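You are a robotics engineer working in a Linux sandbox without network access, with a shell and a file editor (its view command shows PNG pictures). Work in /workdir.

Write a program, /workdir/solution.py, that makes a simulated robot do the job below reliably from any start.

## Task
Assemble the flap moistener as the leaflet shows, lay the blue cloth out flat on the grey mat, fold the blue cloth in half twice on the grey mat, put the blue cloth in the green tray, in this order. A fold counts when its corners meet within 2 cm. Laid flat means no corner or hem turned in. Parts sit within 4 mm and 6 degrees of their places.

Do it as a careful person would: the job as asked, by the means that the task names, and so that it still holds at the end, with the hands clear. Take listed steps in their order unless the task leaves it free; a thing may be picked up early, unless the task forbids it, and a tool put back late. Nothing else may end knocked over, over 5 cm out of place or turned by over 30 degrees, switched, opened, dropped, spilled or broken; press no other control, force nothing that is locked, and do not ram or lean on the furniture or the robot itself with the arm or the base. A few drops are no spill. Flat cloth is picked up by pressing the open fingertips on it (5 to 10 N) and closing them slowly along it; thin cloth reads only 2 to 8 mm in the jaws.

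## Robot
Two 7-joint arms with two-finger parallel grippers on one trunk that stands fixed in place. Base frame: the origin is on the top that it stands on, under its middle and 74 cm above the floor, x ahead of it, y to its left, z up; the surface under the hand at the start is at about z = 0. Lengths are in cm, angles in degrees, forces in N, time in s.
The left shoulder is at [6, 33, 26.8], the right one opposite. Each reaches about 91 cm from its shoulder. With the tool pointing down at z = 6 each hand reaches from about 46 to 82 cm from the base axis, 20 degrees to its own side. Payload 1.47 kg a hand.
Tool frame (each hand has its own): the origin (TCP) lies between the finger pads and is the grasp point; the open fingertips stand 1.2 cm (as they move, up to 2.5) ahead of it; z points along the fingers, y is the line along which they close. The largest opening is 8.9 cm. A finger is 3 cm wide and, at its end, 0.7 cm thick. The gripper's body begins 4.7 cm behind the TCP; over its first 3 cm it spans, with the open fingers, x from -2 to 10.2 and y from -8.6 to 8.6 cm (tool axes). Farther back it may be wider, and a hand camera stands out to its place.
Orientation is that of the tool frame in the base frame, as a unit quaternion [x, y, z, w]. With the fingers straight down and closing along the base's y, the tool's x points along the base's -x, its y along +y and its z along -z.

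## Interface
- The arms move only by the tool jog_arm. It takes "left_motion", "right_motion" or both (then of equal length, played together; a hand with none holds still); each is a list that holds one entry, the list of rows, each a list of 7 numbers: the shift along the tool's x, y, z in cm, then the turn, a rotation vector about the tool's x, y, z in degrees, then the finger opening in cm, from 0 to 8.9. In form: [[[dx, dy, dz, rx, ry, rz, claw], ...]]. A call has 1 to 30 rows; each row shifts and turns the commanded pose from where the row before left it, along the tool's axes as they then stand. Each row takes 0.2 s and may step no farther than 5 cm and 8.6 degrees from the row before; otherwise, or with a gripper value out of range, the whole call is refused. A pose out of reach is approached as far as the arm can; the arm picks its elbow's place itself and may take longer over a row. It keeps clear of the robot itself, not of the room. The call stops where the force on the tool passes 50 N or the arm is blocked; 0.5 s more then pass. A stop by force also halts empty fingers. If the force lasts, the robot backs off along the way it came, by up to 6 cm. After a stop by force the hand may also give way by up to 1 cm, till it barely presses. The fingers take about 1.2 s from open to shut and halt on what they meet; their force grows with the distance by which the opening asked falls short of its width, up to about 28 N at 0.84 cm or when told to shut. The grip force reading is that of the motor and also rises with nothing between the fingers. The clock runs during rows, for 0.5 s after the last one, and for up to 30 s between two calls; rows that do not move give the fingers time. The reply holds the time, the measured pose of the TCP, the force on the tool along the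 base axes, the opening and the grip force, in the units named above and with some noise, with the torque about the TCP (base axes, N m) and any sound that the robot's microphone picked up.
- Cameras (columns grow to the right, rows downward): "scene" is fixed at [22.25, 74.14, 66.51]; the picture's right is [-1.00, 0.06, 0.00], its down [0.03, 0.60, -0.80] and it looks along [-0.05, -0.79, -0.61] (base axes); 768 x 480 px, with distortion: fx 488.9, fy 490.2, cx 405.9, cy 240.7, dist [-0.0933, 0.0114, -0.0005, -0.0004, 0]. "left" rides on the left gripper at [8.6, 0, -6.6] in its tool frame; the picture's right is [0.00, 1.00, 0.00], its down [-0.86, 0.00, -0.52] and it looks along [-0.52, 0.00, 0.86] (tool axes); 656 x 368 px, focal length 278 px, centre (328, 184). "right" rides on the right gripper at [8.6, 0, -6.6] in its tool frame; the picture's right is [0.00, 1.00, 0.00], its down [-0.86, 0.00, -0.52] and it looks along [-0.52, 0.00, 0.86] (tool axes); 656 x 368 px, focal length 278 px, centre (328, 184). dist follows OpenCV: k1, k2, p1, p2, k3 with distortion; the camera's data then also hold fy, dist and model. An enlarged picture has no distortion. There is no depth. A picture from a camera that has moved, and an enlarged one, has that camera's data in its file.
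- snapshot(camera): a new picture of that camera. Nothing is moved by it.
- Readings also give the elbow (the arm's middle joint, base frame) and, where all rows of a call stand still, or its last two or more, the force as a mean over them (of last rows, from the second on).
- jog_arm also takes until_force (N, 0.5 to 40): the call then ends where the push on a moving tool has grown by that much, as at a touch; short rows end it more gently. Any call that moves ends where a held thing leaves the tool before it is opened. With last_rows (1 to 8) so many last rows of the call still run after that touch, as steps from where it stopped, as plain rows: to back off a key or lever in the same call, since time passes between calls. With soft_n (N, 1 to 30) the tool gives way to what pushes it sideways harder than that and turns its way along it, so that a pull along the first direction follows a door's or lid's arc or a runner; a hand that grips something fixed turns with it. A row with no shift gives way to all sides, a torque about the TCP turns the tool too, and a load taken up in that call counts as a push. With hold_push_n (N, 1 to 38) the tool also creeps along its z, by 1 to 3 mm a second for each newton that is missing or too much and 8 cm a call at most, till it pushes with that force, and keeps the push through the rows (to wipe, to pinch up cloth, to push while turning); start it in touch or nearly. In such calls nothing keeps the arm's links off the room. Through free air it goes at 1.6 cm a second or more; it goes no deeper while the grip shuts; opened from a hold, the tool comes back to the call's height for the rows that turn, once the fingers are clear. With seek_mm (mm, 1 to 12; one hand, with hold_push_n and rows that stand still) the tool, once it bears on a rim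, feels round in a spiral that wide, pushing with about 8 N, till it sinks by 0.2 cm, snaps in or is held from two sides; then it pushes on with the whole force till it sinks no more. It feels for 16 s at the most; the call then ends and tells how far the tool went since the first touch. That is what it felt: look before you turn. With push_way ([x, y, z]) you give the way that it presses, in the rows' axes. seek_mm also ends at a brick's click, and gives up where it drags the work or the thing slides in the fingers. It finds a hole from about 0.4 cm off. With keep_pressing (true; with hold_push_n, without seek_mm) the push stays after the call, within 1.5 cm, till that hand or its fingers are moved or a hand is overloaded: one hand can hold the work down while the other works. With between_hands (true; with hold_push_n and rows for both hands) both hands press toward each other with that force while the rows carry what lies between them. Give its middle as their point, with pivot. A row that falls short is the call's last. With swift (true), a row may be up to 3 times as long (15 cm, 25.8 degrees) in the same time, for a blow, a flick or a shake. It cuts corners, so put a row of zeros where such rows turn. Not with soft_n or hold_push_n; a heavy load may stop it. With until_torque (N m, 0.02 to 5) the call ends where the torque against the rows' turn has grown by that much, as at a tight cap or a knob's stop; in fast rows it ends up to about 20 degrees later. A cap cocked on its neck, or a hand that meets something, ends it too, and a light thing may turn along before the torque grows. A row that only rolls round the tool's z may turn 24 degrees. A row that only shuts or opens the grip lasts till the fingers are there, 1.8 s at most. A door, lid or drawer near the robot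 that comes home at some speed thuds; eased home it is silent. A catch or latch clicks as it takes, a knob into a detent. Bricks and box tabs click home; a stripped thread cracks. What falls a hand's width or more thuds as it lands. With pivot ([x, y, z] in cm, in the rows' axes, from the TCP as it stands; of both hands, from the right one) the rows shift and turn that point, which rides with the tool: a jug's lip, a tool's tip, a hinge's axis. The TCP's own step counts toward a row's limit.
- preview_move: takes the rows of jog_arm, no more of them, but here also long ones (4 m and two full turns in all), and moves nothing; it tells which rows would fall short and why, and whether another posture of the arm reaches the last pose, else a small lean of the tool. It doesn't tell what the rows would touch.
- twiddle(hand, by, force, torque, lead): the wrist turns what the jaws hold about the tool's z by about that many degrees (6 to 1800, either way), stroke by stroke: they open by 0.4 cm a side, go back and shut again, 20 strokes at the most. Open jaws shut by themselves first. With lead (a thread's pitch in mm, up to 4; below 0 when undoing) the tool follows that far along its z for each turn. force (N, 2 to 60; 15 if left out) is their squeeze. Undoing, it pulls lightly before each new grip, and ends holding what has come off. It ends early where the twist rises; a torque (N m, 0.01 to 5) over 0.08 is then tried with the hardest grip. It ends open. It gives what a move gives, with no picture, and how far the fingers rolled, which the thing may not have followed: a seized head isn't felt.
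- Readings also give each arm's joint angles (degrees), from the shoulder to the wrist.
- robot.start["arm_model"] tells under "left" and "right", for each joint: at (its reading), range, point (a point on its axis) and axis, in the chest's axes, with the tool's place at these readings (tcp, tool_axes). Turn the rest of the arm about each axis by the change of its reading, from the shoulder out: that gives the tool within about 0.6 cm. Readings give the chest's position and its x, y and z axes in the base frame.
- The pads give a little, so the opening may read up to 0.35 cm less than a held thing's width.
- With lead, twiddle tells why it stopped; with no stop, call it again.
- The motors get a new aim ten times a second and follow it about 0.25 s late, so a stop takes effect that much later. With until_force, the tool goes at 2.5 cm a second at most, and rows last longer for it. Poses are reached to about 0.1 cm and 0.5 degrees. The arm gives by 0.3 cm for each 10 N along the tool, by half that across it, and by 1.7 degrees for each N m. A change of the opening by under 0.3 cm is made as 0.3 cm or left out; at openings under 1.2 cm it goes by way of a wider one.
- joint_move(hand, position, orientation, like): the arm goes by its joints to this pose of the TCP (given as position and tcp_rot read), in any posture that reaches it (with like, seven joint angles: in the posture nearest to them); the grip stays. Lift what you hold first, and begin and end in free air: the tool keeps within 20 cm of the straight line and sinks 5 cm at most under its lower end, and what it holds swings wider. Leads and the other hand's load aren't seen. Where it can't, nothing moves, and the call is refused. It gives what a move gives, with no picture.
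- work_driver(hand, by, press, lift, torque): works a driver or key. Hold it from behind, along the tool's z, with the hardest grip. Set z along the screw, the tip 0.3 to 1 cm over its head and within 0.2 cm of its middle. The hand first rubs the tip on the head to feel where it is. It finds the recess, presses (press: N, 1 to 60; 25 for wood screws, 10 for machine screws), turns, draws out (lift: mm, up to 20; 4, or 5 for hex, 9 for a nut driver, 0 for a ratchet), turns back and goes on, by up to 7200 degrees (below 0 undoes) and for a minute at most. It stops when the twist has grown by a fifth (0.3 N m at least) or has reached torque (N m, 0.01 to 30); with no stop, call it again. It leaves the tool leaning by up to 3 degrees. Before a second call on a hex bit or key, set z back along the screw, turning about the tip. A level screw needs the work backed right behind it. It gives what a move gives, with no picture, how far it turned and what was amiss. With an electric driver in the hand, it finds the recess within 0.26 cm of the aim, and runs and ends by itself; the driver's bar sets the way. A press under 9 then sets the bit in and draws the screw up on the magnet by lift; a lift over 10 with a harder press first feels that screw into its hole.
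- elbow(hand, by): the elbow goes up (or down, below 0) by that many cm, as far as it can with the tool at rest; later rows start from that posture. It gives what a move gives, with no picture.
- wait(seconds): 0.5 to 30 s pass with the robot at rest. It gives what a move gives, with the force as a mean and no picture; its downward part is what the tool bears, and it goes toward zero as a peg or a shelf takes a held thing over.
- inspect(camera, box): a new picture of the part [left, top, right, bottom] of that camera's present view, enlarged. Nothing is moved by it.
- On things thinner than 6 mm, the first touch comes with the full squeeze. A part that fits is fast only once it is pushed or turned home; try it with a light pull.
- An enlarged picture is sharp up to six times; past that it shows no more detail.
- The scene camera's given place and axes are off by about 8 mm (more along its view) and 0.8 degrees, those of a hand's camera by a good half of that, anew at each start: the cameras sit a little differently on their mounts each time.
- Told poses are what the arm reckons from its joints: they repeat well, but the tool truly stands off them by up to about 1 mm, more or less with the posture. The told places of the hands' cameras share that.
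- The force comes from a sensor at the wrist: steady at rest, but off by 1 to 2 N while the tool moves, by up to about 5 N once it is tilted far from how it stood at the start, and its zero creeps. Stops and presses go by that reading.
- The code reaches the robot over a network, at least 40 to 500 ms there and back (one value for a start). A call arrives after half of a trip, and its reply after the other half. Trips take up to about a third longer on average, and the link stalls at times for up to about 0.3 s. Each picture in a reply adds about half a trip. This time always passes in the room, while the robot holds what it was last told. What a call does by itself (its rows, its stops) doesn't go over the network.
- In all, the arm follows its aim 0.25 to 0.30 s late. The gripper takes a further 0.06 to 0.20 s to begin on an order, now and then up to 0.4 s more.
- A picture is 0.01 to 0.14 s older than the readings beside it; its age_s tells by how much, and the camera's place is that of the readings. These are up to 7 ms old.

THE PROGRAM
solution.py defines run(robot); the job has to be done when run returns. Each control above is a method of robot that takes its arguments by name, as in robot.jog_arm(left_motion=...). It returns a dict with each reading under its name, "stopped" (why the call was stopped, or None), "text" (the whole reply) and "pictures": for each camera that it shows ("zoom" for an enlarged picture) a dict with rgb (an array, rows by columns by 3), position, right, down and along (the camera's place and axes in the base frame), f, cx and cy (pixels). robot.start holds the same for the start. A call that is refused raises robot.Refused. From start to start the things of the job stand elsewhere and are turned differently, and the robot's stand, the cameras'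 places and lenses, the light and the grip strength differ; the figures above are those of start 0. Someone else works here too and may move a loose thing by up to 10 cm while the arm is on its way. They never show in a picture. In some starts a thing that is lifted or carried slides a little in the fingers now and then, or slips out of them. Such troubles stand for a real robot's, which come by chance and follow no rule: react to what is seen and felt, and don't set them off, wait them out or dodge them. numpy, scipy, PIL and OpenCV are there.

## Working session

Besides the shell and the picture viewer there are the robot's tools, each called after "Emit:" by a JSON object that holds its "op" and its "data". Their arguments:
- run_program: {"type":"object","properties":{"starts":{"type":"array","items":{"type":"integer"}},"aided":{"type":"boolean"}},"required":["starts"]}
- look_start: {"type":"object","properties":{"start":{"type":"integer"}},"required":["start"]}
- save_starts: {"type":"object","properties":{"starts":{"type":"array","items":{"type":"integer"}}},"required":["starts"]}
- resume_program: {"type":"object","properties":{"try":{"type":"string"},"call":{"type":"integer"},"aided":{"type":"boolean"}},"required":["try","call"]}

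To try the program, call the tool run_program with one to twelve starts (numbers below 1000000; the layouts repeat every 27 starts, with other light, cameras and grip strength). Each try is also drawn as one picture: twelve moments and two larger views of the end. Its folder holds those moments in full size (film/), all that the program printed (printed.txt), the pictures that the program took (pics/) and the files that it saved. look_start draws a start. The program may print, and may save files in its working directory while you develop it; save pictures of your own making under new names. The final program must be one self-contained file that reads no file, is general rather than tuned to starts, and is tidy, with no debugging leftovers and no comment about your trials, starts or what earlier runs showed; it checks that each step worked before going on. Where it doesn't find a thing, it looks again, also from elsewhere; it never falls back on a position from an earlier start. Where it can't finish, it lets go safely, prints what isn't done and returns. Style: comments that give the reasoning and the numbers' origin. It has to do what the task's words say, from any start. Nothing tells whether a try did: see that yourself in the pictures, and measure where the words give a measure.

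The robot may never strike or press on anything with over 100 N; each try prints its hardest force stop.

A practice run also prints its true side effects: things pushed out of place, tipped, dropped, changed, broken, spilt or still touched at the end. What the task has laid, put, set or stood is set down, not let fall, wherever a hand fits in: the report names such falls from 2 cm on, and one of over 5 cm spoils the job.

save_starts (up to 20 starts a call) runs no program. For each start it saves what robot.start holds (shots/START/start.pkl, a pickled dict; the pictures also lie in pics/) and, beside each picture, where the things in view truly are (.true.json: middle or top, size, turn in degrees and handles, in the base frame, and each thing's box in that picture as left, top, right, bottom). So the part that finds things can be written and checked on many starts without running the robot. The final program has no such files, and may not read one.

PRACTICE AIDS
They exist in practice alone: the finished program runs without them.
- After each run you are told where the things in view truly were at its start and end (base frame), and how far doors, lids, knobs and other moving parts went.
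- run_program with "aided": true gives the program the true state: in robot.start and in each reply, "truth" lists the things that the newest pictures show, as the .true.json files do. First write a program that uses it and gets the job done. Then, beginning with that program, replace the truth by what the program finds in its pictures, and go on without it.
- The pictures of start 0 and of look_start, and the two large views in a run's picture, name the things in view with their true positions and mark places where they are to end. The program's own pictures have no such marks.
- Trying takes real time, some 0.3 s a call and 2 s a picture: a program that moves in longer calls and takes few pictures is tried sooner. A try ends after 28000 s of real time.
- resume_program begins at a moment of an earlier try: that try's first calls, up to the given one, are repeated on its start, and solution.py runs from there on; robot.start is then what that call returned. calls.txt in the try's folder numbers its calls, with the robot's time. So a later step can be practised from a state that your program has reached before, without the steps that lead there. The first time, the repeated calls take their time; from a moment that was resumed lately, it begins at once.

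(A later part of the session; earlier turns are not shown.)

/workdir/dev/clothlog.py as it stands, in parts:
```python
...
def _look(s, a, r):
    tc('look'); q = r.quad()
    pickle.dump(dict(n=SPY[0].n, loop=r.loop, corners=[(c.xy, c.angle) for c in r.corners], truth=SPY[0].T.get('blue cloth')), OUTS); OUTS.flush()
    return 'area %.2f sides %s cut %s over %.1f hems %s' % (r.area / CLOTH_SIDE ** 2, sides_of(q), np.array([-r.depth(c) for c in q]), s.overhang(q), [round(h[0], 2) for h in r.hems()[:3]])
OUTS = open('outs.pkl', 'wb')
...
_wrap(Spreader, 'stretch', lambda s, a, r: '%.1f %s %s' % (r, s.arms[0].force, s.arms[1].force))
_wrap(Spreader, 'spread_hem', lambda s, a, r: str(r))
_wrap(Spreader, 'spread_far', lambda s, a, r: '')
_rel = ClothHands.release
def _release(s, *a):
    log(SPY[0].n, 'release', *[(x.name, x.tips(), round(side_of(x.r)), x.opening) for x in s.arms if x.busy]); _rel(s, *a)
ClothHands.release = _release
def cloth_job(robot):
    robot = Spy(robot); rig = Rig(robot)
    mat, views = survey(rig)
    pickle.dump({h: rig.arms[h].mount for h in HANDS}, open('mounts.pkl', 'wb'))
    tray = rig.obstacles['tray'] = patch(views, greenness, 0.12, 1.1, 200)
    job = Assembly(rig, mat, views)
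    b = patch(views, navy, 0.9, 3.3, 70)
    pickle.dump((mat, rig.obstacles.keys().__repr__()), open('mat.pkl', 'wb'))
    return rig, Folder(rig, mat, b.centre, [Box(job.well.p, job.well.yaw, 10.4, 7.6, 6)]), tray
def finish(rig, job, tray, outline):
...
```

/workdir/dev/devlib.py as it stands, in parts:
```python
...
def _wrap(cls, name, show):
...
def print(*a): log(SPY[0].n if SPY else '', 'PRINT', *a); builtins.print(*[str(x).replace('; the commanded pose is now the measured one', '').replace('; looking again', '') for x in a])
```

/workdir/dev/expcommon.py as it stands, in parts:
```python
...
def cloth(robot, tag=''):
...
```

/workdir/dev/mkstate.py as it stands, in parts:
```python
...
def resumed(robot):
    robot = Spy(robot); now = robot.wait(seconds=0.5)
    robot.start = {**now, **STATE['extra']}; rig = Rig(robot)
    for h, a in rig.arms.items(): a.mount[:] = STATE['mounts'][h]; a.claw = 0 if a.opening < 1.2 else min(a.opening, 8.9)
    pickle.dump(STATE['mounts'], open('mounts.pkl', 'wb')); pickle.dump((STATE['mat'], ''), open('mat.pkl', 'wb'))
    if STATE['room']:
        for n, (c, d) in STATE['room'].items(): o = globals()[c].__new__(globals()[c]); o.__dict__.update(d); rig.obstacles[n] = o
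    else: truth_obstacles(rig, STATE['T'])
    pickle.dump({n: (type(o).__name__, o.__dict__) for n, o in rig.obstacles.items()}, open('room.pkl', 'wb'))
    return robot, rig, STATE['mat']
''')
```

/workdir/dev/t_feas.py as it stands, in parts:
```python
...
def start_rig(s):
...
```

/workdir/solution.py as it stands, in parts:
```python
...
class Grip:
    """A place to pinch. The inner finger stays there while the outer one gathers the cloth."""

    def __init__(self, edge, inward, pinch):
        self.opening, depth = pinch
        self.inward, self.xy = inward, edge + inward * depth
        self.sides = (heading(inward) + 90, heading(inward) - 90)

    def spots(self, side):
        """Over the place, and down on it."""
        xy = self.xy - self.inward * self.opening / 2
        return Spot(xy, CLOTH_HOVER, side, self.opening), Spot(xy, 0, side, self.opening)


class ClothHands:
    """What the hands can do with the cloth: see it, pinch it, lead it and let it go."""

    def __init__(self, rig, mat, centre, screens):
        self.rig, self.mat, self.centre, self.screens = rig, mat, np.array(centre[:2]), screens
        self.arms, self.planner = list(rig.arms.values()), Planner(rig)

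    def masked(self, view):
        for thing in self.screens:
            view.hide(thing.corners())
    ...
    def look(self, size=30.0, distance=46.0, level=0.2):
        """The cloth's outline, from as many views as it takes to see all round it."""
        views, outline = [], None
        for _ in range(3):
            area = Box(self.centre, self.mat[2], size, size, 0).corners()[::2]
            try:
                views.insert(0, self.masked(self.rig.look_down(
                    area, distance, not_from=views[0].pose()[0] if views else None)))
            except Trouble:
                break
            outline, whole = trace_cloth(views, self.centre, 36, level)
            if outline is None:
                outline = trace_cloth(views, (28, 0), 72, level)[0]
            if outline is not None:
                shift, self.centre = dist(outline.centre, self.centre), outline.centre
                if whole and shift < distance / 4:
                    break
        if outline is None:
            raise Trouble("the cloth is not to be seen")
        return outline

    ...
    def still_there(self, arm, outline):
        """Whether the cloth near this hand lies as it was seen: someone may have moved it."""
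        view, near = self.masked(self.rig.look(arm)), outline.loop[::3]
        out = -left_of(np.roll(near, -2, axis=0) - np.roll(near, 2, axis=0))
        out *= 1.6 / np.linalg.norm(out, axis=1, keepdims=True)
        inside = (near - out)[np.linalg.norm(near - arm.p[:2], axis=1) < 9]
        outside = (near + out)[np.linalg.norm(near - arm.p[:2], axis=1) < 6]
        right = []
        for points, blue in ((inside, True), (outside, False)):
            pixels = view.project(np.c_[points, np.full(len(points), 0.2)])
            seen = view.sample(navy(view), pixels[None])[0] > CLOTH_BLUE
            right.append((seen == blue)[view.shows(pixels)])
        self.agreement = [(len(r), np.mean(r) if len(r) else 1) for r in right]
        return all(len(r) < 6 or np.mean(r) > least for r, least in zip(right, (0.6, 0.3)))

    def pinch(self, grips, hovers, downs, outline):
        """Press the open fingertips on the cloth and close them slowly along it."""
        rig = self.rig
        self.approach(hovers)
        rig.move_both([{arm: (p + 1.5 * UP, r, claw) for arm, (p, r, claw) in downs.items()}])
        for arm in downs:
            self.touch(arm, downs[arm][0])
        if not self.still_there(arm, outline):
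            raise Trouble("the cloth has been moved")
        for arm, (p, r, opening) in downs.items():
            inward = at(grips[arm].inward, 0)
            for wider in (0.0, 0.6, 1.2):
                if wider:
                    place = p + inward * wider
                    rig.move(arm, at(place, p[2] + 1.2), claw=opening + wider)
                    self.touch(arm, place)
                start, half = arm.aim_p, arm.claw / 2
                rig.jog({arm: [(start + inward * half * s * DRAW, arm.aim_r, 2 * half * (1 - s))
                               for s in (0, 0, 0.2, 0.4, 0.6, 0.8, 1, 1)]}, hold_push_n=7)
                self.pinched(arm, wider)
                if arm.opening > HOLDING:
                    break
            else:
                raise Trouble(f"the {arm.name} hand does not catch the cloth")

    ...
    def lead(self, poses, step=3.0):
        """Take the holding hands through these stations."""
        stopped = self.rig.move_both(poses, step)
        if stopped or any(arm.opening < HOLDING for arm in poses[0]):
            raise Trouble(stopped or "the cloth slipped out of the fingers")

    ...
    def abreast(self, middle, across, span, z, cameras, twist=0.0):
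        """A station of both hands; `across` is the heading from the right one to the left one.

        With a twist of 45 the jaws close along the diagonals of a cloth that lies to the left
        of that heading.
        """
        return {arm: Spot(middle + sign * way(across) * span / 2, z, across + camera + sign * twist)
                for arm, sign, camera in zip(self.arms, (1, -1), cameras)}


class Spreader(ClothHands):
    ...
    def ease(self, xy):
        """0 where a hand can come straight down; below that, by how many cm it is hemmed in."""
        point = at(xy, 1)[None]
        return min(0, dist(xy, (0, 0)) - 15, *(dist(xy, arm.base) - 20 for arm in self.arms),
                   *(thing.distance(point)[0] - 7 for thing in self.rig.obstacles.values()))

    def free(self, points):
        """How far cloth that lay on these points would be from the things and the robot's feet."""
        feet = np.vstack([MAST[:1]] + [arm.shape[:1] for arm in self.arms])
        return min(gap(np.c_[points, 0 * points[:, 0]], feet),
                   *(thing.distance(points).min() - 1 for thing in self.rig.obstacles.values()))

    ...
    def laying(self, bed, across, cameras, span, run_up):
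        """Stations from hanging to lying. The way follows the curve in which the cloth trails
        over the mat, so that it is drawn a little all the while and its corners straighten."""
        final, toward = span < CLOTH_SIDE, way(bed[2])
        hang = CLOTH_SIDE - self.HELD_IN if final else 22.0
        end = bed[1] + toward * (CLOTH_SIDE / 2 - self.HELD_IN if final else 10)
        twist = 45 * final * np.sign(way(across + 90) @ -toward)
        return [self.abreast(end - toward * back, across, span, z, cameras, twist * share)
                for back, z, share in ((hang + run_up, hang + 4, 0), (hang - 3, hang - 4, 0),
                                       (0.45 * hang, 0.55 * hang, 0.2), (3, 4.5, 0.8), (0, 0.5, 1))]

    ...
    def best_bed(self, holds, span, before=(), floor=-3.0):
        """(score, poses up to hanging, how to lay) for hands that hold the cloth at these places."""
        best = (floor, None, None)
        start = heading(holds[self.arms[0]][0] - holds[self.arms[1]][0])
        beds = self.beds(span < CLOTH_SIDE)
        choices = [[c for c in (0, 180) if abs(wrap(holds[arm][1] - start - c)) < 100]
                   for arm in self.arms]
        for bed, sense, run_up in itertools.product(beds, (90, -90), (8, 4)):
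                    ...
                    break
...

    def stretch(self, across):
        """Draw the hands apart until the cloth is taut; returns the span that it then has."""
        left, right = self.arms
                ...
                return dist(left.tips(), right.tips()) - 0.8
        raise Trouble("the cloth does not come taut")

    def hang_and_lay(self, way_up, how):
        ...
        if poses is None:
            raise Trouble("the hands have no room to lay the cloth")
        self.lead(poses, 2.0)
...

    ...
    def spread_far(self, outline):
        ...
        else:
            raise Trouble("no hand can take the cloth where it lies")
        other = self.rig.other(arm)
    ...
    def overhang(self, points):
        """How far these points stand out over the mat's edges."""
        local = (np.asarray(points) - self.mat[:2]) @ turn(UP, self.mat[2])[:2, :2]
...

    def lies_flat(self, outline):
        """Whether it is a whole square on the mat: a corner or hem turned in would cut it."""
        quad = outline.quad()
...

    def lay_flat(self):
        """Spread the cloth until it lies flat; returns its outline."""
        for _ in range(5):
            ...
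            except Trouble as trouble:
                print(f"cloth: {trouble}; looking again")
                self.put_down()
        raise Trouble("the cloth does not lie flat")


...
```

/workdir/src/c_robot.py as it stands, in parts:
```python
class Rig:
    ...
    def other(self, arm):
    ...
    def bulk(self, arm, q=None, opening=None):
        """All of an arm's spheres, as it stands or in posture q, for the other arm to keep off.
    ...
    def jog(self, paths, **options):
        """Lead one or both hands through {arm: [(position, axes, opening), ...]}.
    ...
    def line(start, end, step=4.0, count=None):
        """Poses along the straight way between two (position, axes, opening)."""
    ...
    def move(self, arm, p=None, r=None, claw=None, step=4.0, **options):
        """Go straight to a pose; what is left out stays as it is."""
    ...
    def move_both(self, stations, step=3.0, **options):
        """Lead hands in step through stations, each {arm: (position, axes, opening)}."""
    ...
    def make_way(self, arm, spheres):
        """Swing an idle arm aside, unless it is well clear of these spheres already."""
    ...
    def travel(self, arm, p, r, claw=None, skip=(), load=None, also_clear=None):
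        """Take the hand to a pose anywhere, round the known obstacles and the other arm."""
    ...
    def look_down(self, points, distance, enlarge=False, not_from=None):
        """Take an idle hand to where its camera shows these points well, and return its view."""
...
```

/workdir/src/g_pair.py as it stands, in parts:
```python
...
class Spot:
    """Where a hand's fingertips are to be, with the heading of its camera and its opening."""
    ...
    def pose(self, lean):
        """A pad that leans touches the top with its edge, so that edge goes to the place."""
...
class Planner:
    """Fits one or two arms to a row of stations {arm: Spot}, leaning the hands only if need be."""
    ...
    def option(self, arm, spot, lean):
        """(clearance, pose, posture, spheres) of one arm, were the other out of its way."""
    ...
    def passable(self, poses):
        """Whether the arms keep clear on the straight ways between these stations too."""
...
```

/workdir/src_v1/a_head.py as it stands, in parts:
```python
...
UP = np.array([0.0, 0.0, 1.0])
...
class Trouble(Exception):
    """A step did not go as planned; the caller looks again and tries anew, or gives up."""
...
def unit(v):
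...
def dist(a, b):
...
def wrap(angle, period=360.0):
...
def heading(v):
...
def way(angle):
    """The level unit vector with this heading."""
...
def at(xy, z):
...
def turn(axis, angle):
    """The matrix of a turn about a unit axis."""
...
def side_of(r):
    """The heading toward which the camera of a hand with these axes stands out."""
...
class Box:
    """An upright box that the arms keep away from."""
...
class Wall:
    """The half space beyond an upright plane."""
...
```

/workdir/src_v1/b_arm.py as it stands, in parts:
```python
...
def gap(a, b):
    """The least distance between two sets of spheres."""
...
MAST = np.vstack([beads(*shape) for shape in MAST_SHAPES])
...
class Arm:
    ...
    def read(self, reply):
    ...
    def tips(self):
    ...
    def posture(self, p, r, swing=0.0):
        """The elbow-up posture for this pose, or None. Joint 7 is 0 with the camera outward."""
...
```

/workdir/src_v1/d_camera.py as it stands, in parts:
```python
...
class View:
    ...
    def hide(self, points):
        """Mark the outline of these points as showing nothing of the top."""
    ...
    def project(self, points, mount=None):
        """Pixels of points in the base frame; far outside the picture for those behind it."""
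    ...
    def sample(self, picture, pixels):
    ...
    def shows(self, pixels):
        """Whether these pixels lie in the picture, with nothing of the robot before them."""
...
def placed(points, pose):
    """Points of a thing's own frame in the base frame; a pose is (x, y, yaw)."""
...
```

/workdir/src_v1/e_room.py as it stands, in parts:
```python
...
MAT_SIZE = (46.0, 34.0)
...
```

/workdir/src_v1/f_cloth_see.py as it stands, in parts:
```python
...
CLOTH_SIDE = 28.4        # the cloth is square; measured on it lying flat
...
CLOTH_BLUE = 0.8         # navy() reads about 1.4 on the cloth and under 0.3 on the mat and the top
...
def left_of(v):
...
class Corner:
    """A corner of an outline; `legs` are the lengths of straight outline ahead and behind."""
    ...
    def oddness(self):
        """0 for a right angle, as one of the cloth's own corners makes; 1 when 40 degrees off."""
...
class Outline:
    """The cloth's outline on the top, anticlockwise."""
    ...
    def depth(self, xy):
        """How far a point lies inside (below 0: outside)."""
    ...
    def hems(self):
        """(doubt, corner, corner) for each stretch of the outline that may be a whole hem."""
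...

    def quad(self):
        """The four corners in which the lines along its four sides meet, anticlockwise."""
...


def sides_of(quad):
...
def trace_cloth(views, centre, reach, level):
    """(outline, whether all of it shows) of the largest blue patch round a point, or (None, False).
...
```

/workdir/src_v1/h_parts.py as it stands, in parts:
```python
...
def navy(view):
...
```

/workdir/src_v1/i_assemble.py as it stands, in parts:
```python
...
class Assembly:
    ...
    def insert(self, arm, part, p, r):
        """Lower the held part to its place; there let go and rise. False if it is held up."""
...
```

```bash
cd /workdir; cat > src/j_cloth.py <<'E'
# ---------------------------------------------------------------------------------------------
# Handling the cloth
# ---------------------------------------------------------------------------------------------

CLOTH_HOVER = 9.0        # clear of the crumpled cloth, which stands up to 6.5 high
HOLDING = 0.05           # the jaws read 0.00 when empty, about 0.1 on one layer
FIRM = 0.14              # and 0.16 or more on a tuft, which holds much better
# A pinch is the jaws' opening, and how far inside the cloth's edge the inner finger stands.
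CORNER_PINCH = (3.4, 4.2)
FOLD_PINCH = (3.0, 3.3)
HEM_PINCH = (3.4, 3.6)


class Grip:
    """A place to pinch. The inner finger stays there while the outer one gathers the cloth."""

    def __init__(self, edge, inward, pinch):
        self.opening, depth = pinch
        self.inward, self.xy = inward, edge + inward * depth
        self.sides = (heading(inward) + 90, heading(inward) - 90)

    def spots(self, side):
        """Over the place, and down on it."""
        xy = self.xy - self.inward * self.opening / 2
        return Spot(xy, CLOTH_HOVER, side, self.opening), Spot(xy, 0, side, self.opening)


class ClothHands:
    """What the hands can do with the cloth: see it, pinch it, lead it and let it go."""

    def __init__(self, rig, mat, centre, screens):
        self.rig, self.mat, self.centre, self.screens = rig, mat, np.array(centre[:2]), screens
        self.arms, self.planner = list(rig.arms.values()), Planner(rig)

    def masked(self, view):
        for thing in self.screens:
            view.hide(thing.corners())
        return view

    def look(self, size=30.0, distance=46.0, level=0.2):
        """The cloth's outline, from as many views as it takes to see all round it."""
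        views, outline = [], None
        for _ in range(4):
            area = Box(self.centre, self.mat[2], size, size, 0).corners()[::2]
            try:
                views.insert(0, self.masked(self.rig.look_down(
                    area, distance, not_from=views[0].pose()[0] if views else None)))
            except Trouble:
                distance = 52.0 if distance < 50 else 38.0
                continue
            outline, whole = trace_cloth(views, self.centre, 36, level)
            if outline is None:
                outline, distance = trace_cloth(views, (28, 0), 72, level)[0], 56.0
            if outline is not None:
                shift, self.centre = dist(outline.centre, self.centre), outline.centre
                if whole and shift < distance / 4:
                    break
        if outline is None:
            raise Trouble("the cloth is not to be seen")
        return outline

    def approach(self, poses):
        """Bring the hands to the first of these stations, and an idle arm out of their way."""
        rig, hovers = self.rig, poses[0]
        for arm in hovers if len(hovers) == 1 else ():
            rig.make_way(rig.other(arm), np.vstack(
                [rig.bulk(arm, arm.posture(*pose[arm][:2])) for pose in poses]))
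        for order in itertools.permutations(hovers):
            try:
                for arm in order:
                    rig.travel(arm, *hovers[arm])
                    arm.busy = True
                return
            except Trouble as trouble:
                last = trouble
                for arm in hovers:
                    arm.busy = False
        raise last

    def touch(self, arm, p):
        self.rig.move(arm, p - 0.8 * UP, step=0.3, until_force=3)

    def still_there(self, arm, outline):
        """Whether the cloth near this hand lies as it was seen: someone may have moved it."""
        view, near = self.masked(self.rig.look(arm)), outline.loop[::3]
        out = -left_of(np.roll(near, -2, axis=0) - np.roll(near, 2, axis=0))
        out *= 1.6 / np.linalg.norm(out, axis=1, keepdims=True)
        inside = (near - out)[np.linalg.norm(near - arm.p[:2], axis=1) < 9]
        outside = (near + out)[np.linalg.norm(near - arm.p[:2], axis=1) < 6]
        right = []
        for points, blue in ((inside, True), (outside, False)):
            pixels = view.project(np.c_[points, np.full(len(points), 0.2)])
            seen = view.sample(navy(view), pixels[None])[0] > CLOTH_BLUE
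            right.append((seen == blue)[view.shows(pixels)])
        self.agreement = [(len(r), np.mean(r) if len(r) else 1) for r in right]
        return all(len(r) < 6 or np.mean(r) > least for r, least in zip(right, (0.4, 0.3)))

    def pinch(self, grips, poses, outline):
        """Go to the first two stations, press the open fingertips on the cloth and close them."""
        rig, downs = self.rig, poses[1]
        self.approach(poses)
        rig.move_both([{arm: (p + 1.5 * UP, r, claw) for arm, (p, r, claw) in downs.items()}])
        for arm in downs:
            self.touch(arm, downs[arm][0])
        if not self.still_there(arm, outline):
            raise Trouble("the cloth has been moved")
        for arm, (p, r, opening) in downs.items():
            inward = at(grips[arm].inward, 0)
            for wider in (0.0, 0.6, 1.2):
                if wider:
                    rig.move(arm, at(p, p[2] + 1.2), claw=opening + wider)
                    rig.move(arm, arm.aim_p + inward * wider)
                    self.touch(arm, p + inward * wider)
                start, half = arm.aim_p, arm.claw / 2
                rig.jog({arm: [(start + inward * half * s, arm.aim_r, 2 * half * (1 - s))
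                               for s in (0, 0, 0.2, 0.4, 0.6, 0.8, 1, 1)]}, hold_push_n=7)
                self.pinched(arm, wider)
                if arm.opening > FIRM:
                    break
            if arm.opening < HOLDING:
                raise Trouble(f"the {arm.name} hand does not catch the cloth")

    def pinched(self, arm, wider):
        pass

    def lead(self, poses, step=3.0):
        """Take the holding hands through these stations."""
        stopped = self.rig.move_both(poses, step)
        if stopped or any(arm.opening < HOLDING for arm in poses[0]):
            raise Trouble(stopped or "the cloth slipped out of the fingers")

    def release(self, arms, away=None):
        """Open these hands and lift them off the cloth, on to the station `away` if one is given."""
        rig = self.rig
        rig.jog({arm: [(arm.aim_p, arm.aim_r, max(arm.claw, 3.0))] for arm in arms})
        for arm in arms:
            arm.busy = False
        back = {arm: (arm.aim_p - 4 * arm.aim_r[:, 2], arm.aim_r, arm.claw) for arm in arms}
        if away is None:
            away = {arm: (p - max(13 - p[2], 0) * r[:, 2], r) for arm, (p, r, _) in back.items()}
        rig.move_both([back, {arm: (*away[arm][:2], arm.claw) for arm in arms}], 4.0)


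class Spreader(ClothHands):
    """Lays the cloth out.

    Hung from one point, its lowest point is a corner. Trailed so over the mat, it shows two
    opposite corners; drawn taut by those, it lies down as a triangle whose short sides are hems;
    drawn taut by a hem, it lies down flat.
    """

    HELD_IN = CORNER_PINCH[1] / np.sqrt(2) - 0.6     # a held corner's place, in from each hem

    def ease(self, xy):
        """0 where a hand can come straight down; below that, by how many cm it is hemmed in."""
        point = at(xy, 1)[None]
        return min(0, dist(xy, (0, 0)) - 15, *(dist(xy, arm.base) - 20 for arm in self.arms),
                   *(thing.distance(point)[0] - 7 for thing in self.rig.obstacles.values()))

    def free(self, points):
        """How far cloth that lay on these points would be from the things and the robot's feet."""
        feet = np.vstack([MAST[:1]] + [arm.shape[:1] for arm in self.arms])
        return min(gap(np.c_[points, 0 * points[:, 0]], feet),
                   *(thing.distance(points).min() - 1 for thing in self.rig.obstacles.values()))

    def on_mat(self, along, across):
        """The point this far from the mat's middle along it, and across it toward the wall."""
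        back = self.rig.obstacles["wall"].normal
        return self.mat[:2] + along * left_of(back) + across * back

    def beds(self, length, depth):
        """Places with room for a cloth of this size, best first: (cost, middle, travel heading).

        The next pinches will be at its corners, so those have to be easy to get at.
        """
        marks, beds = np.linspace(-0.5, 0.5, 11), []
        cover = np.array([(x * depth, y * length, 0.5) for x in marks for y in marks])
        for u, v, toward in itertools.product(range(-8, 13, 4), range(0, 21, 4), range(0, 360, 45)):
            middle, toward = self.on_mat(-u, v), self.mat[2] + toward
            ahead, aside = way(toward) * (depth / 2 - 2), way(toward + 90) * (length / 2 - 2)
            corners = [middle + a * ahead + b * aside * (a > 0 or length == depth)
                       for a in (1, -1) for b in (1, -1)]
            if self.free(placed(cover, (*middle, toward))) > 1.5:
                beds.append((v / 30 + abs(u) / 60 - sum(map(self.ease, corners)) / 5, middle, toward))
        return sorted(beds, key=lambda bed: bed[0])[:60]

    def final_beds(self):
        """Like beds(), for the places on the mat where the hands can also fold it."""
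        marks, beds = np.linspace(-0.5, 0.5, 11) * CLOTH_SIDE, []
        cover = np.array([(x, y, 0.5) for x in marks for y in marks])
        for u, v in itertools.product(np.linspace(-9, 9, 13), (0, 1.2, 2.4, 3.6)):
            middle = self.on_mat(u, v)
            corners = placed(np.array([(x, y, 0) for x in (-12, 12) for y in (-12, 12)]),
                             (*middle, self.mat[2]))[:, :2]
            cramp = -min(map(self.ease, corners))
            if self.free(placed(cover, (*middle, self.mat[2]))) > 0.3:
                beds.append((cramp / 4 + max(v - 2, 0) / 3 + max(abs(u) - 7, 0) / 5 + v / 30, middle))
        return [(cost, middle, self.mat[2] + toward)
                for cost, middle in sorted(beds, key=lambda bed: bed[0])[:8]
                for toward in range(0, 360, 90)]

    def abreast(self, middle, across, span, z, cameras, twist=0.0):
        """A station of both hands; `across` is the heading from the right one to the left one.

        With a twist of 45 the jaws close along the diagonals of a cloth that lies to the left
        of that heading.
        """
        return {arm: Spot(middle + sign * way(across) * span / 2, z, across + camera + sign * twist)
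                for arm, sign, camera in zip(self.arms, (1, -1), cameras)}

    def laying(self, bed, across, cameras, run_up, span):
        """Stations from hanging to lying. The way follows the curve in which the cloth trails
        over the mat, so that it is drawn a little all the while and its corners straighten."""
        by_hem, toward = span < CLOTH_SIDE, way(bed[2])
        hang = CLOTH_SIDE - self.HELD_IN if by_hem else 22.0
        end = bed[1] + toward * (CLOTH_SIDE / 2 - self.HELD_IN if by_hem else 10)
        twist = 45 * by_hem * np.sign(way(across + 90) @ -toward)
        return [self.abreast(end - toward * back, across, span - 0.4 * share, z, cameras, twist * share)
                for back, z, share in ((hang + run_up, hang + 4, 0), (hang - 3, hang - 4, 0),
                                       (0.45 * hang, 0.55 * hang, 0.2), (3, 4.5, 0.8), (0, 0.6, 1))]

    def lifting(self, holds, hanging, cameras):
        """Stations from holds {arm: (point, side)} to the station where the cloth hangs."""
        (left, _), (right, _) = (holds[arm] for arm in self.arms)
        high = [hanging[arm].tip for arm in self.arms]
        across, middle = heading(left - right), (left + right)[:2] / 2
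        swing, goal = wrap(heading(high[0] - high[1]) - across), (high[0] + high[1])[:2] / 2
        span = min(dist(left, right) - 1.0, dist(*high))
        first = self.abreast(middle, across, span, max(left[2], 12), cameras)
        return [{arm: Spot(spot.tip, spot.tip[2], spot.side + wrap(holds[arm][1] - spot.side) / 2)
                 for arm, spot in first.items()},
                self.abreast((middle + goal) / 2, across + swing / 2, span, max(left[2], 26), cameras),
                self.abreast(goal, across + swing, span, high[0][2], cameras)]

    def best_bed(self, holds, span, inside=0, before=(), floor=-9.0):
        """(score, poses up to hanging, how to lay) for hands that hold the cloth at these places.

        `inside` is 1 if the cloth lies to the left of the way from the right hand to the left.
        """
        best, plan = (floor, None, None), self.planner.plan
        start = heading(holds[self.arms[0]][0] - holds[self.arms[1]][0])
        beds = self.beds(38.0, 22.0) if span > CLOTH_SIDE else self.final_beds() + [
            (cost + 3.5, *bed) for cost, *bed in self.beds(CLOTH_SIDE, CLOTH_SIDE)]
        choices = [[c for c in (0, 180) if abs(wrap(holds[arm][1] - start - c)) < 100]
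                   for arm in self.arms]
        options = []
        for bed, sense, run_up in itertools.product(beds, (90, -90), (8, 4)):
            swing = abs(wrap(bed[2] + sense - start))
            cost = bed[0] + swing / 300 + (8 - run_up) / 10 + self.FLIP * (inside * sense < 0)
            options += [(cost, bed, bed[2] + sense, run_up)] * (swing < 125)
        for cost, bed, across, run_up in sorted(options, key=lambda option: option[0]):
            for cameras in itertools.product(*choices):
                if 2.0 - cost < best[0] + 0.2:
                    return best
                lay = self.laying(bed, across, cameras, run_up, span)
                below = np.linspace(*(at(spot.tip, 3) for spot in lay[0].values()), 9)
                if self.free(below) < 1 or plan(lay[::-1], best[0] + cost + 0.1)[1] is None:
                    continue
                way_up = [*before, *self.lifting(holds, lay[0], cameras)]
                score, poses = plan(way_up + lay, best[0] + cost + 0.1)
                if poses is not None and self.planner.passable(poses):
                    best = (score - cost, poses[:len(way_up)], (bed, across, cameras, run_up))
        return best

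    FLIP = 0.5

    def stretch(self, across):
        """Draw the hands apart until the cloth is taut; returns the span that it then has."""
        left, right = self.arms
        slack = (right.force - left.force)[:2] @ way(across) / 2
        for _ in range(4):
            count = int((39 - dist(left.tips(), right.tips())) / 0.8)
            self.rig.jog({arm: [(arm.aim_p + at(way(across), 0) * sign * 0.4 * (k + 1), arm.aim_r, 0)
                                for k in range(max(count, 1))]
                          for arm, sign in ((left, 1), (right, -1))}, until_force=2.5)
            pull = (right.force - left.force)[:2] @ way(across) / 2 - slack
            if min(left.opening, right.opening) < HOLDING:
                break
            if pull > 0.6:
                # The cloth gives by about 0.8 cm for each newton.
                return dist(left.tips(), right.tips()) - 0.8 * min(pull, 2.0) + 0.2
        raise Trouble("the cloth does not come taut")

    def spread(self, outline, first, last, span):
        """Take two corners, about this far apart once taut, and lay the cloth from them.

        False if the hands cannot.
        """
        best = (-9.0, None)
        for corners, inside in (((last, first), 1), ((first, last), -1)):
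            grips = {arm: Grip(c.xy, c.inward, CORNER_PINCH) for arm, c in zip(self.arms, corners)}
            for sides in itertools.product(*(grip.sides for grip in grips.values())):
                down = [dict(zip(self.arms, spots)) for spots in zip(
                    *(grip.spots(side) for grip, side in zip(grips.values(), sides)))]
                if self.planner.plan(down)[1] is not None:
                    holds = {arm: (at(grips[arm].xy, 0), side) for arm, side in zip(self.arms, sides)}
                    score, poses, how = self.best_bed(holds, span, inside * (span < CLOTH_SIDE),
                                                      down, best[0])
                    if poses is not None:
                        best = (score, poses, how, grips)
        if best[1] is None:
            return False
        _, poses, how, grips = best
        self.pinch(grips, poses, outline)
        self.lead(poses[2:], 4.0)
        expected, span = span, self.stretch(how[1])
        poses = self.planner.plan(self.laying(*how, span))[1]
        if (poses is None or (span < CLOTH_SIDE) != (expected < CLOTH_SIDE)
                or not self.planner.passable(poses)):
            holds = {arm: (arm.tips(), side_of(arm.r)) for arm in self.arms}
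            _, way_up, how = self.best_bed(holds, span)
            if way_up is None:
                raise Trouble("the hands have no room to lay the cloth")
            poses = way_up + self.planner.plan(self.laying(*how, span))[1]
        self.lead(poses, 2.0)
        self.centre = how[0][1]
        self.release(self.arms, poses[-3])
        return True

    def trailing(self, arm, tip, side, before=()):
        """(score, poses) for lifting the cloth from there and trailing it, 40 cm long, on the top.

        It is to lie crosswise before the robot, with one end handy for each arm.
        """
        lines, best = [], (-9.0, None)
        for u, v, slant, sense in itertools.product((-8, -4, 0, 4, 8), range(0, 25, 6),
                                                    (-40, -20, 0, 20, 40), (90, -90)):
            middle, onward = self.on_mat(u, v), way(sense + slant)
            start, end = middle - onward * 21, middle + onward * 19
            if self.free(np.linspace(at(start, 1), at(end, 1), 9)) > 6:
                lines.append((v / 25 + abs(u) / 50 + abs(slant) / 80 + dist(tip[:2], start) / 100
                              - (self.ease(start + 3 * onward) + self.ease(end)) / 3, start, onward))
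        for cost, start, onward in sorted(lines, key=lambda line: line[0])[:60]:
            for swing in (0, 60, -60):
                if 2.0 - cost - abs(swing) / 200 < best[0] + 0.2:
                    continue
                spots = [*before, Spot(tip, max(tip[2], 14), side),
                         Spot((tip[:2] + start) / 2, max(tip[2], 30), side + swing / 2),
                         *(Spot(start + onward * s, z, side + swing)
                           for s, z in ((0, 39), (14, 28), (28, 14), (38, 4), (40, 1)))]
                score, poses = self.planner.plan([{arm: spot} for spot in spots], best[0] + cost)
                if poses is not None and self.planner.passable(poses):
                    best = max(best, (score - cost - abs(swing) / 200, poses), key=lambda b: b[0])
        return best

    def lay_trail(self, arm, poses):
        self.lead(poses, 3.5)
        self.head = arm.tips()[:2]
        self.centre = (self.head + poses[-5][arm][0][:2]) / 2
        self.release([arm], poses[-3])

    head = None      # where the cloth was last let go after trailing it

    def trail(self, outline, skip):
        """Take the likeliest of the cloth's own corners, but for the first few, and trail it."""
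        def promise(corner):
            if self.head is not None:
                return dist(corner.xy, self.head)
            return (min(*corner.legs, 7) / 7 - corner.oddness()
                    + dist(corner.xy, outline.centre) / 8)

        corners = sorted(outline.corners, key=promise, reverse=True)
        for corner in corners[skip:] + corners[:skip]:
            grip = Grip(corner.xy, corner.inward, CORNER_PINCH)
            _, poses, arm = max(((*self.trailing(arm, at(grip.xy, 0), side, grip.spots(side)), arm)
                                 for arm in self.arms for side in grip.sides
                                 if self.planner.plan([{arm: s} for s in grip.spots(side)])[1]),
                                key=lambda option: option[0], default=(0, None, None))
            if poses is not None:
                self.pinch({arm: grip}, poses, outline)
                return self.lay_trail(arm, poses[2:])
        raise Trouble("no hand can take the cloth where it lies")

    def put_down(self):
        """After trouble: let go of the cloth, first trailing it on the top if it hangs."""
        busy = [arm for arm in self.arms if arm.busy]
        high = [arm for arm in busy if arm.opening > HOLDING and arm.claw == 0 and arm.tips()[2] > 6]
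        if len(busy) > len(high[:1]):
            self.release([arm for arm in busy if arm not in high[:1]])
        for arm in high[:1]:
            try:
                poses = self.trailing(arm, arm.tips(), side_of(arm.r))[1]
                if poses is not None:
                    self.rig.make_way(self.rig.other(arm), np.vstack(
                        [self.rig.bulk(arm, arm.posture(*pose[arm][:2])) for pose in poses]))
                    return self.lay_trail(arm, poses)
                self.rig.move(arm, at(arm.aim_p, 4), step=2, until_force=5)
            except Trouble:
                pass
            self.release([arm])

    def overhang(self, points):
        """How far these points stand out over the mat's edges."""
        local = (np.asarray(points) - self.mat[:2]) @ turn(UP, self.mat[2])[:2, :2]
        return float((np.abs(local) - np.divide(MAT_SIZE, 2)).max())

    def lies_flat(self, outline):
        """Whether it is a whole square on the mat: a corner or hem turned in would cut it."""
        quad = outline.quad()
        return (np.abs(sides_of(quad) - CLOTH_SIDE).max() < 1.0
                and max(-outline.depth(corner) for corner in quad) < 1.1
                and outline.area > 0.965 * CLOTH_SIDE ** 2
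                and self.overhang(quad) < 2.5)

    def lay_flat(self):
        """Spread the cloth until it lies flat; returns its outline."""
        widest, stuck = 0.0, 0
        for attempt in range(ROUNDS):
            try:
                outline = self.look()
                if self.lies_flat(outline):
                    return outline
                share = outline.area / CLOTH_SIDE ** 2
                widest, stuck = (share, 0) if share > min(widest + 0.05, 0.8) else (widest, stuck + 1)
                ends = outline.ends()
                if self.head is not None and dist(ends[0].xy, ends[1].xy) > 31:
                    pairs = [(*ends, 34.0)]
                elif self.head is None and share > 0.33 and stuck < 3:
                    pairs = [(a, b, 24.0) for doubt, a, b in outline.hems()[:3] if doubt < 1.3]
                else:
                    pairs = []
                if any(self.spread(outline, *pair) for pair in pairs):
                    self.head = None
                else:
                    self.trail(outline, attempt // 4 % 2 * (self.head is None))
                    widest, stuck = 0.0, 0
            except Trouble as trouble:
                print(f"cloth: {trouble}; looking again")
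                self.put_down()
        raise Trouble("the cloth does not lie flat")


ROUNDS = 7
E
cat > src/k_fold.py <<'E'


class Folder(Spreader):
    """Folds the flat cloth twice and puts it in the tray."""

    # The held edge's way over to the opposite one: (share of the way, height). It stays under
    # the triangle that a taut cloth would make, so that the lower half is not drawn along.
    ARC = ((0.04, 2.5), (0.22, 7.5), (0.47, 11.0), (0.7, 9.0), (0.92, 3.6), (1.0, 0.9))

    def fold_once(self, outline):
        """Both hands take a hem by its corners and lay them on the opposite corners."""
        quad, best = outline.quad(), (-1.0, None)
        grips = [Grip(corner, unit(quad.mean(axis=0) - corner), FOLD_PINCH) for corner in quad]
        for k, sense in itertools.product(range(4), (1, -1)):
            pairs = dict(zip(self.arms, ((grips[k], grips[(k - sense) % 4]),
                                         (grips[(k + sense) % 4], grips[(k + 2 * sense) % 4]))))
            for turned in itertools.product((0, 1), repeat=2):
                ways = {}
                for (arm, (grip, goal)), which in zip(pairs.items(), turned):
                    # The corner turns over like a hinge, onto the other finger's side.
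                    side, swing = grip.sides[which], wrap(heading(-goal.inward) - heading(grip.inward))
                    ways[arm] = [*grip.spots(side), *(
                        Spot(grip.xy + (goal.xy - grip.xy) * share, z, side + swing * share)
                        for share, z in self.ARC)]
                score, poses = self.planner.plan(
                    [dict(zip(ways, spots)) for spots in zip(*ways.values())], best[0])
                if poses is not None and score > best[0] and self.planner.passable(poses):
                    best = (score, poses, pairs)
        if best[1] is None:
            raise Trouble("the hands cannot reach the cloth's corners")
        _, poses, pairs = best
        self.pinch({arm: pair[0] for arm, pair in pairs.items()}, poses, outline)
        self.lead(poses[2:], 2.0)
        self.release(self.arms, poses[-4])
        open_edge = np.mean([pair[1].xy for pair in pairs.values()], axis=0)
        self.centre = (open_edge + quad.mean(axis=0)) / 2
        return unit(open_edge - quad.mean(axis=0))

    def fold_again(self, outline, open_side):
        """One hand takes a short edge, both layers, and lays it on the opposite one."""
        quad, best = outline.quad(), (-1.0, None)
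        first = int(np.argmin(sides_of(quad))) % 2
        edges = [(quad[k] + quad[(k + 1) % 4]) / 2 + open_side * 1.0 for k in (first, first + 2)]
        for (start, end), arm in itertools.product((edges, edges[::-1]), self.arms):
            grip, goal = (Grip(a, unit(b - a), HEM_PINCH) for a, b in ((start, end), (end, start)))
            for side in grip.sides:
                spots = [*grip.spots(side), *(Spot(grip.xy + (goal.xy - grip.xy) * share, z + 0.3, side)
                                              for share, z in self.ARC)]
                score, poses = self.planner.plan([{arm: spot} for spot in spots], best[0])
                if poses is not None and score > best[0]:
                    best = (score, poses, arm, grip, goal)
        if best[1] is None:
            raise Trouble("no hand can reach the cloth's ends")
        _, poses, arm, grip, goal = best
        self.pinch({arm: grip}, poses, outline)
        self.lead(poses[2:], 2.0)
        self.release([arm], poses[-4])
        self.centre = goal.xy + goal.inward * 3.5
        return -goal.inward

    def to_tray(self, outline, open_sides, tray):
        """One hand takes all four layers by an open edge and draws them down into the tray."""
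        quad, best = outline.quad(), (-1.5, None)
        middle, corners = quad.mean(axis=0), unit(sum(open_sides))
        for k, arm, toward in itertools.product(range(4), self.arms, range(0, 360, 90)):
            edge, out = (quad[k] + quad[k - 1]) / 2, -left_of(unit(quad[k] - quad[k - 1]))
            if out @ corners < 0.3:
                continue
            aside = left_of(out) @ corners * 1.4
            grip = Grip(edge + left_of(out) * aside, -out, HEM_PINCH)
            hang, onward = 2 * dist(edge, middle) - HEM_PINCH[1], way(heading(tray.axes[:, 0]) + toward)
            end = tray.centre[:2] + onward * (dist(edge, middle) - HEM_PINCH[1]) + left_of(onward) * aside
            for side in grip.sides:
                turned = side + heading(onward) - heading(out)
                take = [*grip.spots(side), Spot(grip.xy + grip.inward * 3, 6, side),
                        Spot(grip.xy + grip.inward * 7, hang + 5, side)]
                lay = [Spot(end - onward * back, z, turned) for back, z in (
                    (hang + 1, hang + 5), (hang + 0.5, hang + 1.5), (0.55 * hang, 0.75 * hang),
                    (2, 4.2), (0, 1.5))]
                plans = [self.planner.plan([{arm: spot} for spot in spots], best[0])
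                         for spots in (take, lay)]
                if min(plans[0][0], plans[1][0]) > best[0]:
                    best = (min(plans[0][0], plans[1][0]), plans[0][1], plans[1][1], arm, grip, hang)
        if best[1] is None:
            raise Trouble("no hand can take the cloth to the tray")
        _, take, lay, arm, grip, hang = best
        self.pinch({arm: grip}, take, outline)
        self.lead(take[2:], 2.0)
        load = np.array([(x, 0, z, 2.0) for x in (-6, 0, 6) for z in (hang / 2, hang + 1)])
        self.rig.travel(arm, *lay[0][arm], load=load)
        self.lead(lay[1:], 1.5)
        self.release([arm])
        self.centre = tray.centre[:2]
E
python3 - <<'E'
p='/workdir/src/f_cloth_see.py'; s=open(p).read()
s=s.replace('''    def quad(self):''','''    def ends(self):
        """The two points that lie farthest apart, as corners."""
        spans = np.linalg.norm(self.loop[:, None] - self.loop[None], axis=2)
        return [Corner(self.loop, index) for index in np.unravel_index(spans.argmax(), spans.shape)]

    def quad(self):''')
open(p,'w').write(s)
p='/workdir/dev/clothlog.py'; s=open(p).read()
s=s.replace('''_wrap(Spreader, 'spread_hem', lambda s, a, r: str(r))
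_wrap(Spreader, 'spread_far', lambda s, a, r: '')
''','''_wrap(Spreader, 'spread', lambda s, a, r: '%s %s' % (a[3], r))
_wrap(Spreader, 'trail', lambda s, a, r: '')
_lay = Spreader.laying
''').replace("for x in s.arms if x.busy]); _rel","for x in a[0]]); _rel").replace("(x.name, x.tips(), round(side_of(x.r)), x.opening)","'%s %s %d %.2f' % (x.name[0], x.tips(), side_of(x.r), x.opening)")
s=s.replace("    return rig, Folder(","    pickle.dump({n: (type(o).__name__, o.__dict__) for n, o in rig.obstacles.items()}, open('room.pkl', 'wb'))\n    return rig, Folder(")
s=s.replace("return 'area %.2f sides %s cut %s over %.1f hems %s' % (r.area / CLOTH_SIDE ** 2,","return 'area %.2f long %.0f sides %s cut %s over %.1f hems %s' % (r.area / CLOTH_SIDE ** 2, dist(*[c.xy for c in r.ends()]),")
open(p,'w').write(s)
E
cd dev; cat > t_plan.py <<'E'
# offline: can the cloth steps be planned in every layout?
from t_feas import *
import time
np.set_printoptions(precision=1,suppress=True)
MATS={3:8,12:8,18:8}
def mat_of(s,T):
    if 'grey mat' in T: m=T['grey mat']; return np.array([*m['top'][:2],m['yaw']])
    if s in MATS: return np.array([13.6,-9,-45])
    return np.array([28.3,{0:9,4:24,7:19,16:19,17:14,19:19,21:19}[s],-90])
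def square(c,yaw,a=CLOTH_SIDE,b=CLOTH_SIDE): return Outline(placed(np.array([[-a,-b,0],[a,-b,0],[a,b,0],[-a,b,0]])/2,(*c,yaw))[:,:2])
class Stop(Exception): pass
def setup(s):
    rig,T=start_rig(s); mat=mat_of(s,T); n=way(mat[2]+90); n=n*np.sign(n@(np.array(T['moistener leaflet']['centre'][:2])-mat[:2])); rig.obstacles['wall']=Wall(mat[:2]+48.5*n,n)
    for k in ('blue well','felt wick','white roller','steel collar','grey mat'): rig.obstacles.pop(k,None)
    f=T['moistener foot']; rig.obstacles['moistener foot']=Box(f['centre'],f['yaw'],11.2,8,7.2)
    if s%27!=6: rig.obstacles['shirts']=Box(mat[:2]+35*left_of(n),mat[2],20,24,7)
    return rig,T,mat,Folder(rig,mat,mat,[])
if __name__=='__main__':
  for s in map(int,sys.argv[1:]):
    rig,T,mat,job=setup(s); t0=time.time(); k=np.array(T['blue cloth']['own_corners'])[:,:2]; out=str(s)
    def lap():
        global t0
        t=time.time()-t0; t0=time.time(); return ' (%.0fs)'%t
    g=Grip(k[1],unit(k[3]-k[1]),CORNER_PINCH); sc,poses,A=max(((*job.trailing(a,at(g.xy,0),sd,g.spots(sd)),a) for a in job.arms for sd in g.sides),key=lambda x:x[0])
    if poses is None: print(s,'no trail'); continue
    a,b=poses[-5][A][0][:2],poses[-1][A][0][:2]; out+=' trail %.1f %s %s>%s'%(sc,A.name[0],a,b)+lap()
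    w=unit(b-a); l=left_of(w); o=Outline(np.array([a+2*w,a+7*w-5*l,b-5*w-5*l,b,b-5*w+5*l,a+7*w+5*l]))
    got=[]; job.pinch=lambda *a:None; job.lead=lambda *a:None; job.release=lambda *a:None; rig.make_way=lambda *a:None; rig.travel=lambda *a,**k:None
    bb=job.best_bed
    def spy(*a,**k):
        r=bb(*a,**k)
        if r[1] is not None: got.append((r[0],r[2],a[2] if len(a)>2 else 0))
        return r
    job.best_bed=spy
    def go(o,a,b,span):
        got.clear(); job.stretch=lambda x:span
        if not job.spread(o,a,b,span): return None
        sc,how,inside=got[-1]; return how[0],'%.1f %s>%d%s'%(sc,how[0][1],how[0][2]%360,' flip' if inside*wrap(how[1]-how[0][2])<0 else '')
    r=go(o,*o.ends(),34.0)
    if r is None: print(out,'no chord'); continue
    bed=r[0]; out+=' chord '+r[1]+lap(); w,l=way(bed[2]),way(bed[2]+90); o=Outline(np.array([bed[1]+10*w+19*l,bed[1]+10*w-19*l,bed[1]-10*w]))
    rs=[go(o,a,b,24.0) for _,a,b in o.hems()]; out+=' hem %s'%[r and r[1] for r in rs]+lap()
    rs=[r for r in rs if r]
    if rs:
        bed=rs[0][0]; o=square(bed[1],bed[2])
        a,b=min(((a,b) for _,a,b in o.hems()),key=lambda ab:(ab[0].xy+ab[1].xy)@way(bed[2])); r=go(o,a,b,24.0); out+=' again %s'%(r and r[1])+lap()
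        if r: bed=r[0]; o=square(bed[1],bed[2])
        try:
            a=job.fold_once(o); o=square(bed[1]+a*7,heading(a),14.2); out+=' f1>%d'%heading(a)
            b=job.fold_again(o,a); o=square(bed[1]+a*7+b*7,heading(a),14.2,14.2); out+=' f2>%d'%heading(b)
            t=rig.obstacles.pop('green tray',None) or Box(T['green tray']['top'],T['green tray']['yaw'],21,21,2.2); job.planner.known.clear(); job.to_tray(o,(a,b),t); out+=' tray'
        except Trouble as e: out+=' '+str(e)
    print(out+lap(),flush=True)
E
(timeout 550 python3 t_plan.py 5 2 20 9 > /tmp/a.txt 2>&1 &  timeout 550 python3 t_plan.py 3 6 25 13 > /tmp/b.txt 2>&1; wait); cat /tmp/a.txt /tmp/b.txt
```

```text
Traceback (most recent call last):
  File "/workdir/dev/t_plan.py", line 39, in <module>
    r=go(o,*o.ends(),34.0)
  File "/workdir/dev/t_plan.py", line 37, in go
    if not job.spread(o,a,b,span): return None
           ~~~~~~~~~~^^^^^^^^^^^^
  File "<string>", line 2218, in spread
  File "/workdir/dev/t_plan.py", line 31, in spy
    r=bb(*a,**k)
  File "<string>", line 2171, in best_bed
TypeError: can't multiply sequence by non-int of type 'numpy.bool'
Traceback (most recent call last):
  File "/workdir/dev/t_plan.py", line 39, in <module>
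    r=go(o,*o.ends(),34.0)
  File "/workdir/dev/t_plan.py", line 37, in go
    if not job.spread(o,a,b,span): return None
           ~~~~~~~~~~^^^^^^^^^^^^
  File "<string>", line 2218, in spread
  File "/workdir/dev/t_plan.py", line 31, in spy
    r=bb(*a,**k)
  File "<string>", line 2171, in best_bed
TypeError: can't multiply sequence by non-int of type 'numpy.bool'
```

```bash
cd /workdir; python3 - <<'E'
p='/workdir/src/j_cloth.py'; s=open(p).read()
s=s.replace('''            options += [(cost, bed, bed[2] + sense, run_up)] * (swing < 125)
''','''            if swing < 125:
                options.append((cost, bed, bed[2] + sense, run_up))
''')
open(p,'w').write(s)
E
cd dev; export OMP_NUM_THREADS=1 OPENBLAS_NUM_THREADS=1; (timeout 550 python3 t_plan.py 5 2 20 9 > /tmp/a.txt 2>&1 &  timeout 550 python3 t_plan.py 3 6 25 13 > /tmp/b.txt 2>&1; wait); cat /tmp/a.txt /tmp/b.txt
```

```text
5 trail 1.3 l [14.8  2.9]>[40.5 33.6] (1s) chord 1.0 [32.3 19. ]>0 (2s) hem ['-0.7 [30.7 13. ]>270 flip', '-0.2 [30.7 13. ]>270'] (25s) again -2.8 [30.7 13. ]>270 flip (1s) f1>179 f2>-90 tray (3s)
2 trail 1.0 r [14.8  3.9]>[40.1 34.1] (9s) chord 1.5 [36.3 24. ]>0 (1s) hem ['-0.0 [30.7 30. ]>180', '-0.0 [30.7 30. ]>180'] (32s) again -0.4 [31.9 31.5]>0 (13s) f1>-179 f2>90 no hand can take the cloth to the tray (8s)
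20 trail 1.5 l [34.3 -1. ]>[34.3 39. ] (2s) chord 1.4 [36.3 24. ]>0 (3s) hem ['-0.0 [30.7 30. ]>180', '-0.0 [30.7 30. ]>180'] (38s) again -0.4 [31.9 31.5]>0 (12s) f1>-179 f2>90 no hand can take the cloth to the tray (7s)
9 trail 1.6 l [16.1 -5.7]>[29.8 31.9] (0s) chord 1.7 [27.3  6. ]>0 (7s) hem ['0.4 [24.5  5. ]>90', '0.5 [24.5  5. ]>180'] (12s) again -0.8 [25.7  5. ]>270 (4s) f1>179 f2>90 tray (3s)
3 trail 1.4 r [ 22.1 -21.5]>[22.1 18.5] (11s) chord 0.8 [24.9 -3.3]>0 (1s) hem ['-1.1 [ 22.5 -12.8]>135', '-0.7 [ 21.4 -11.8]>225'] (12s) again None (0s) f1>-135 f2>135 tray (4s)
6 trail 1.4 r [14.5 -7.5]>[28.2 30.1] (1s) no chord
25 trail 1.4 r [ 22.1 -21.5]>[22.1 18.5] (1s) chord 1.1 [27.7 -6.2]>0 (1s) hem ['-0.9 [ 20.6 -12.6]>225 flip', '-0.4 [ 20.6 -12.6]>225'] (16s) again -0.2 [ 20.6 -12.6]>45 (1s) f1>-135 f2>135 tray (4s)
13 trail 1.7 l [28.3 36. ]>[28.3 -4. ] (1s) chord 1.5 [28.3 19. ]>135 (1s) hem ['-0.2 [31.9 11.5]>270', '-0.9 [31.9 13. ]>0'] (26s) again -0.1 [31.9 11.5]>90 (1s) f1>179 f2>90 tray (3s)
```

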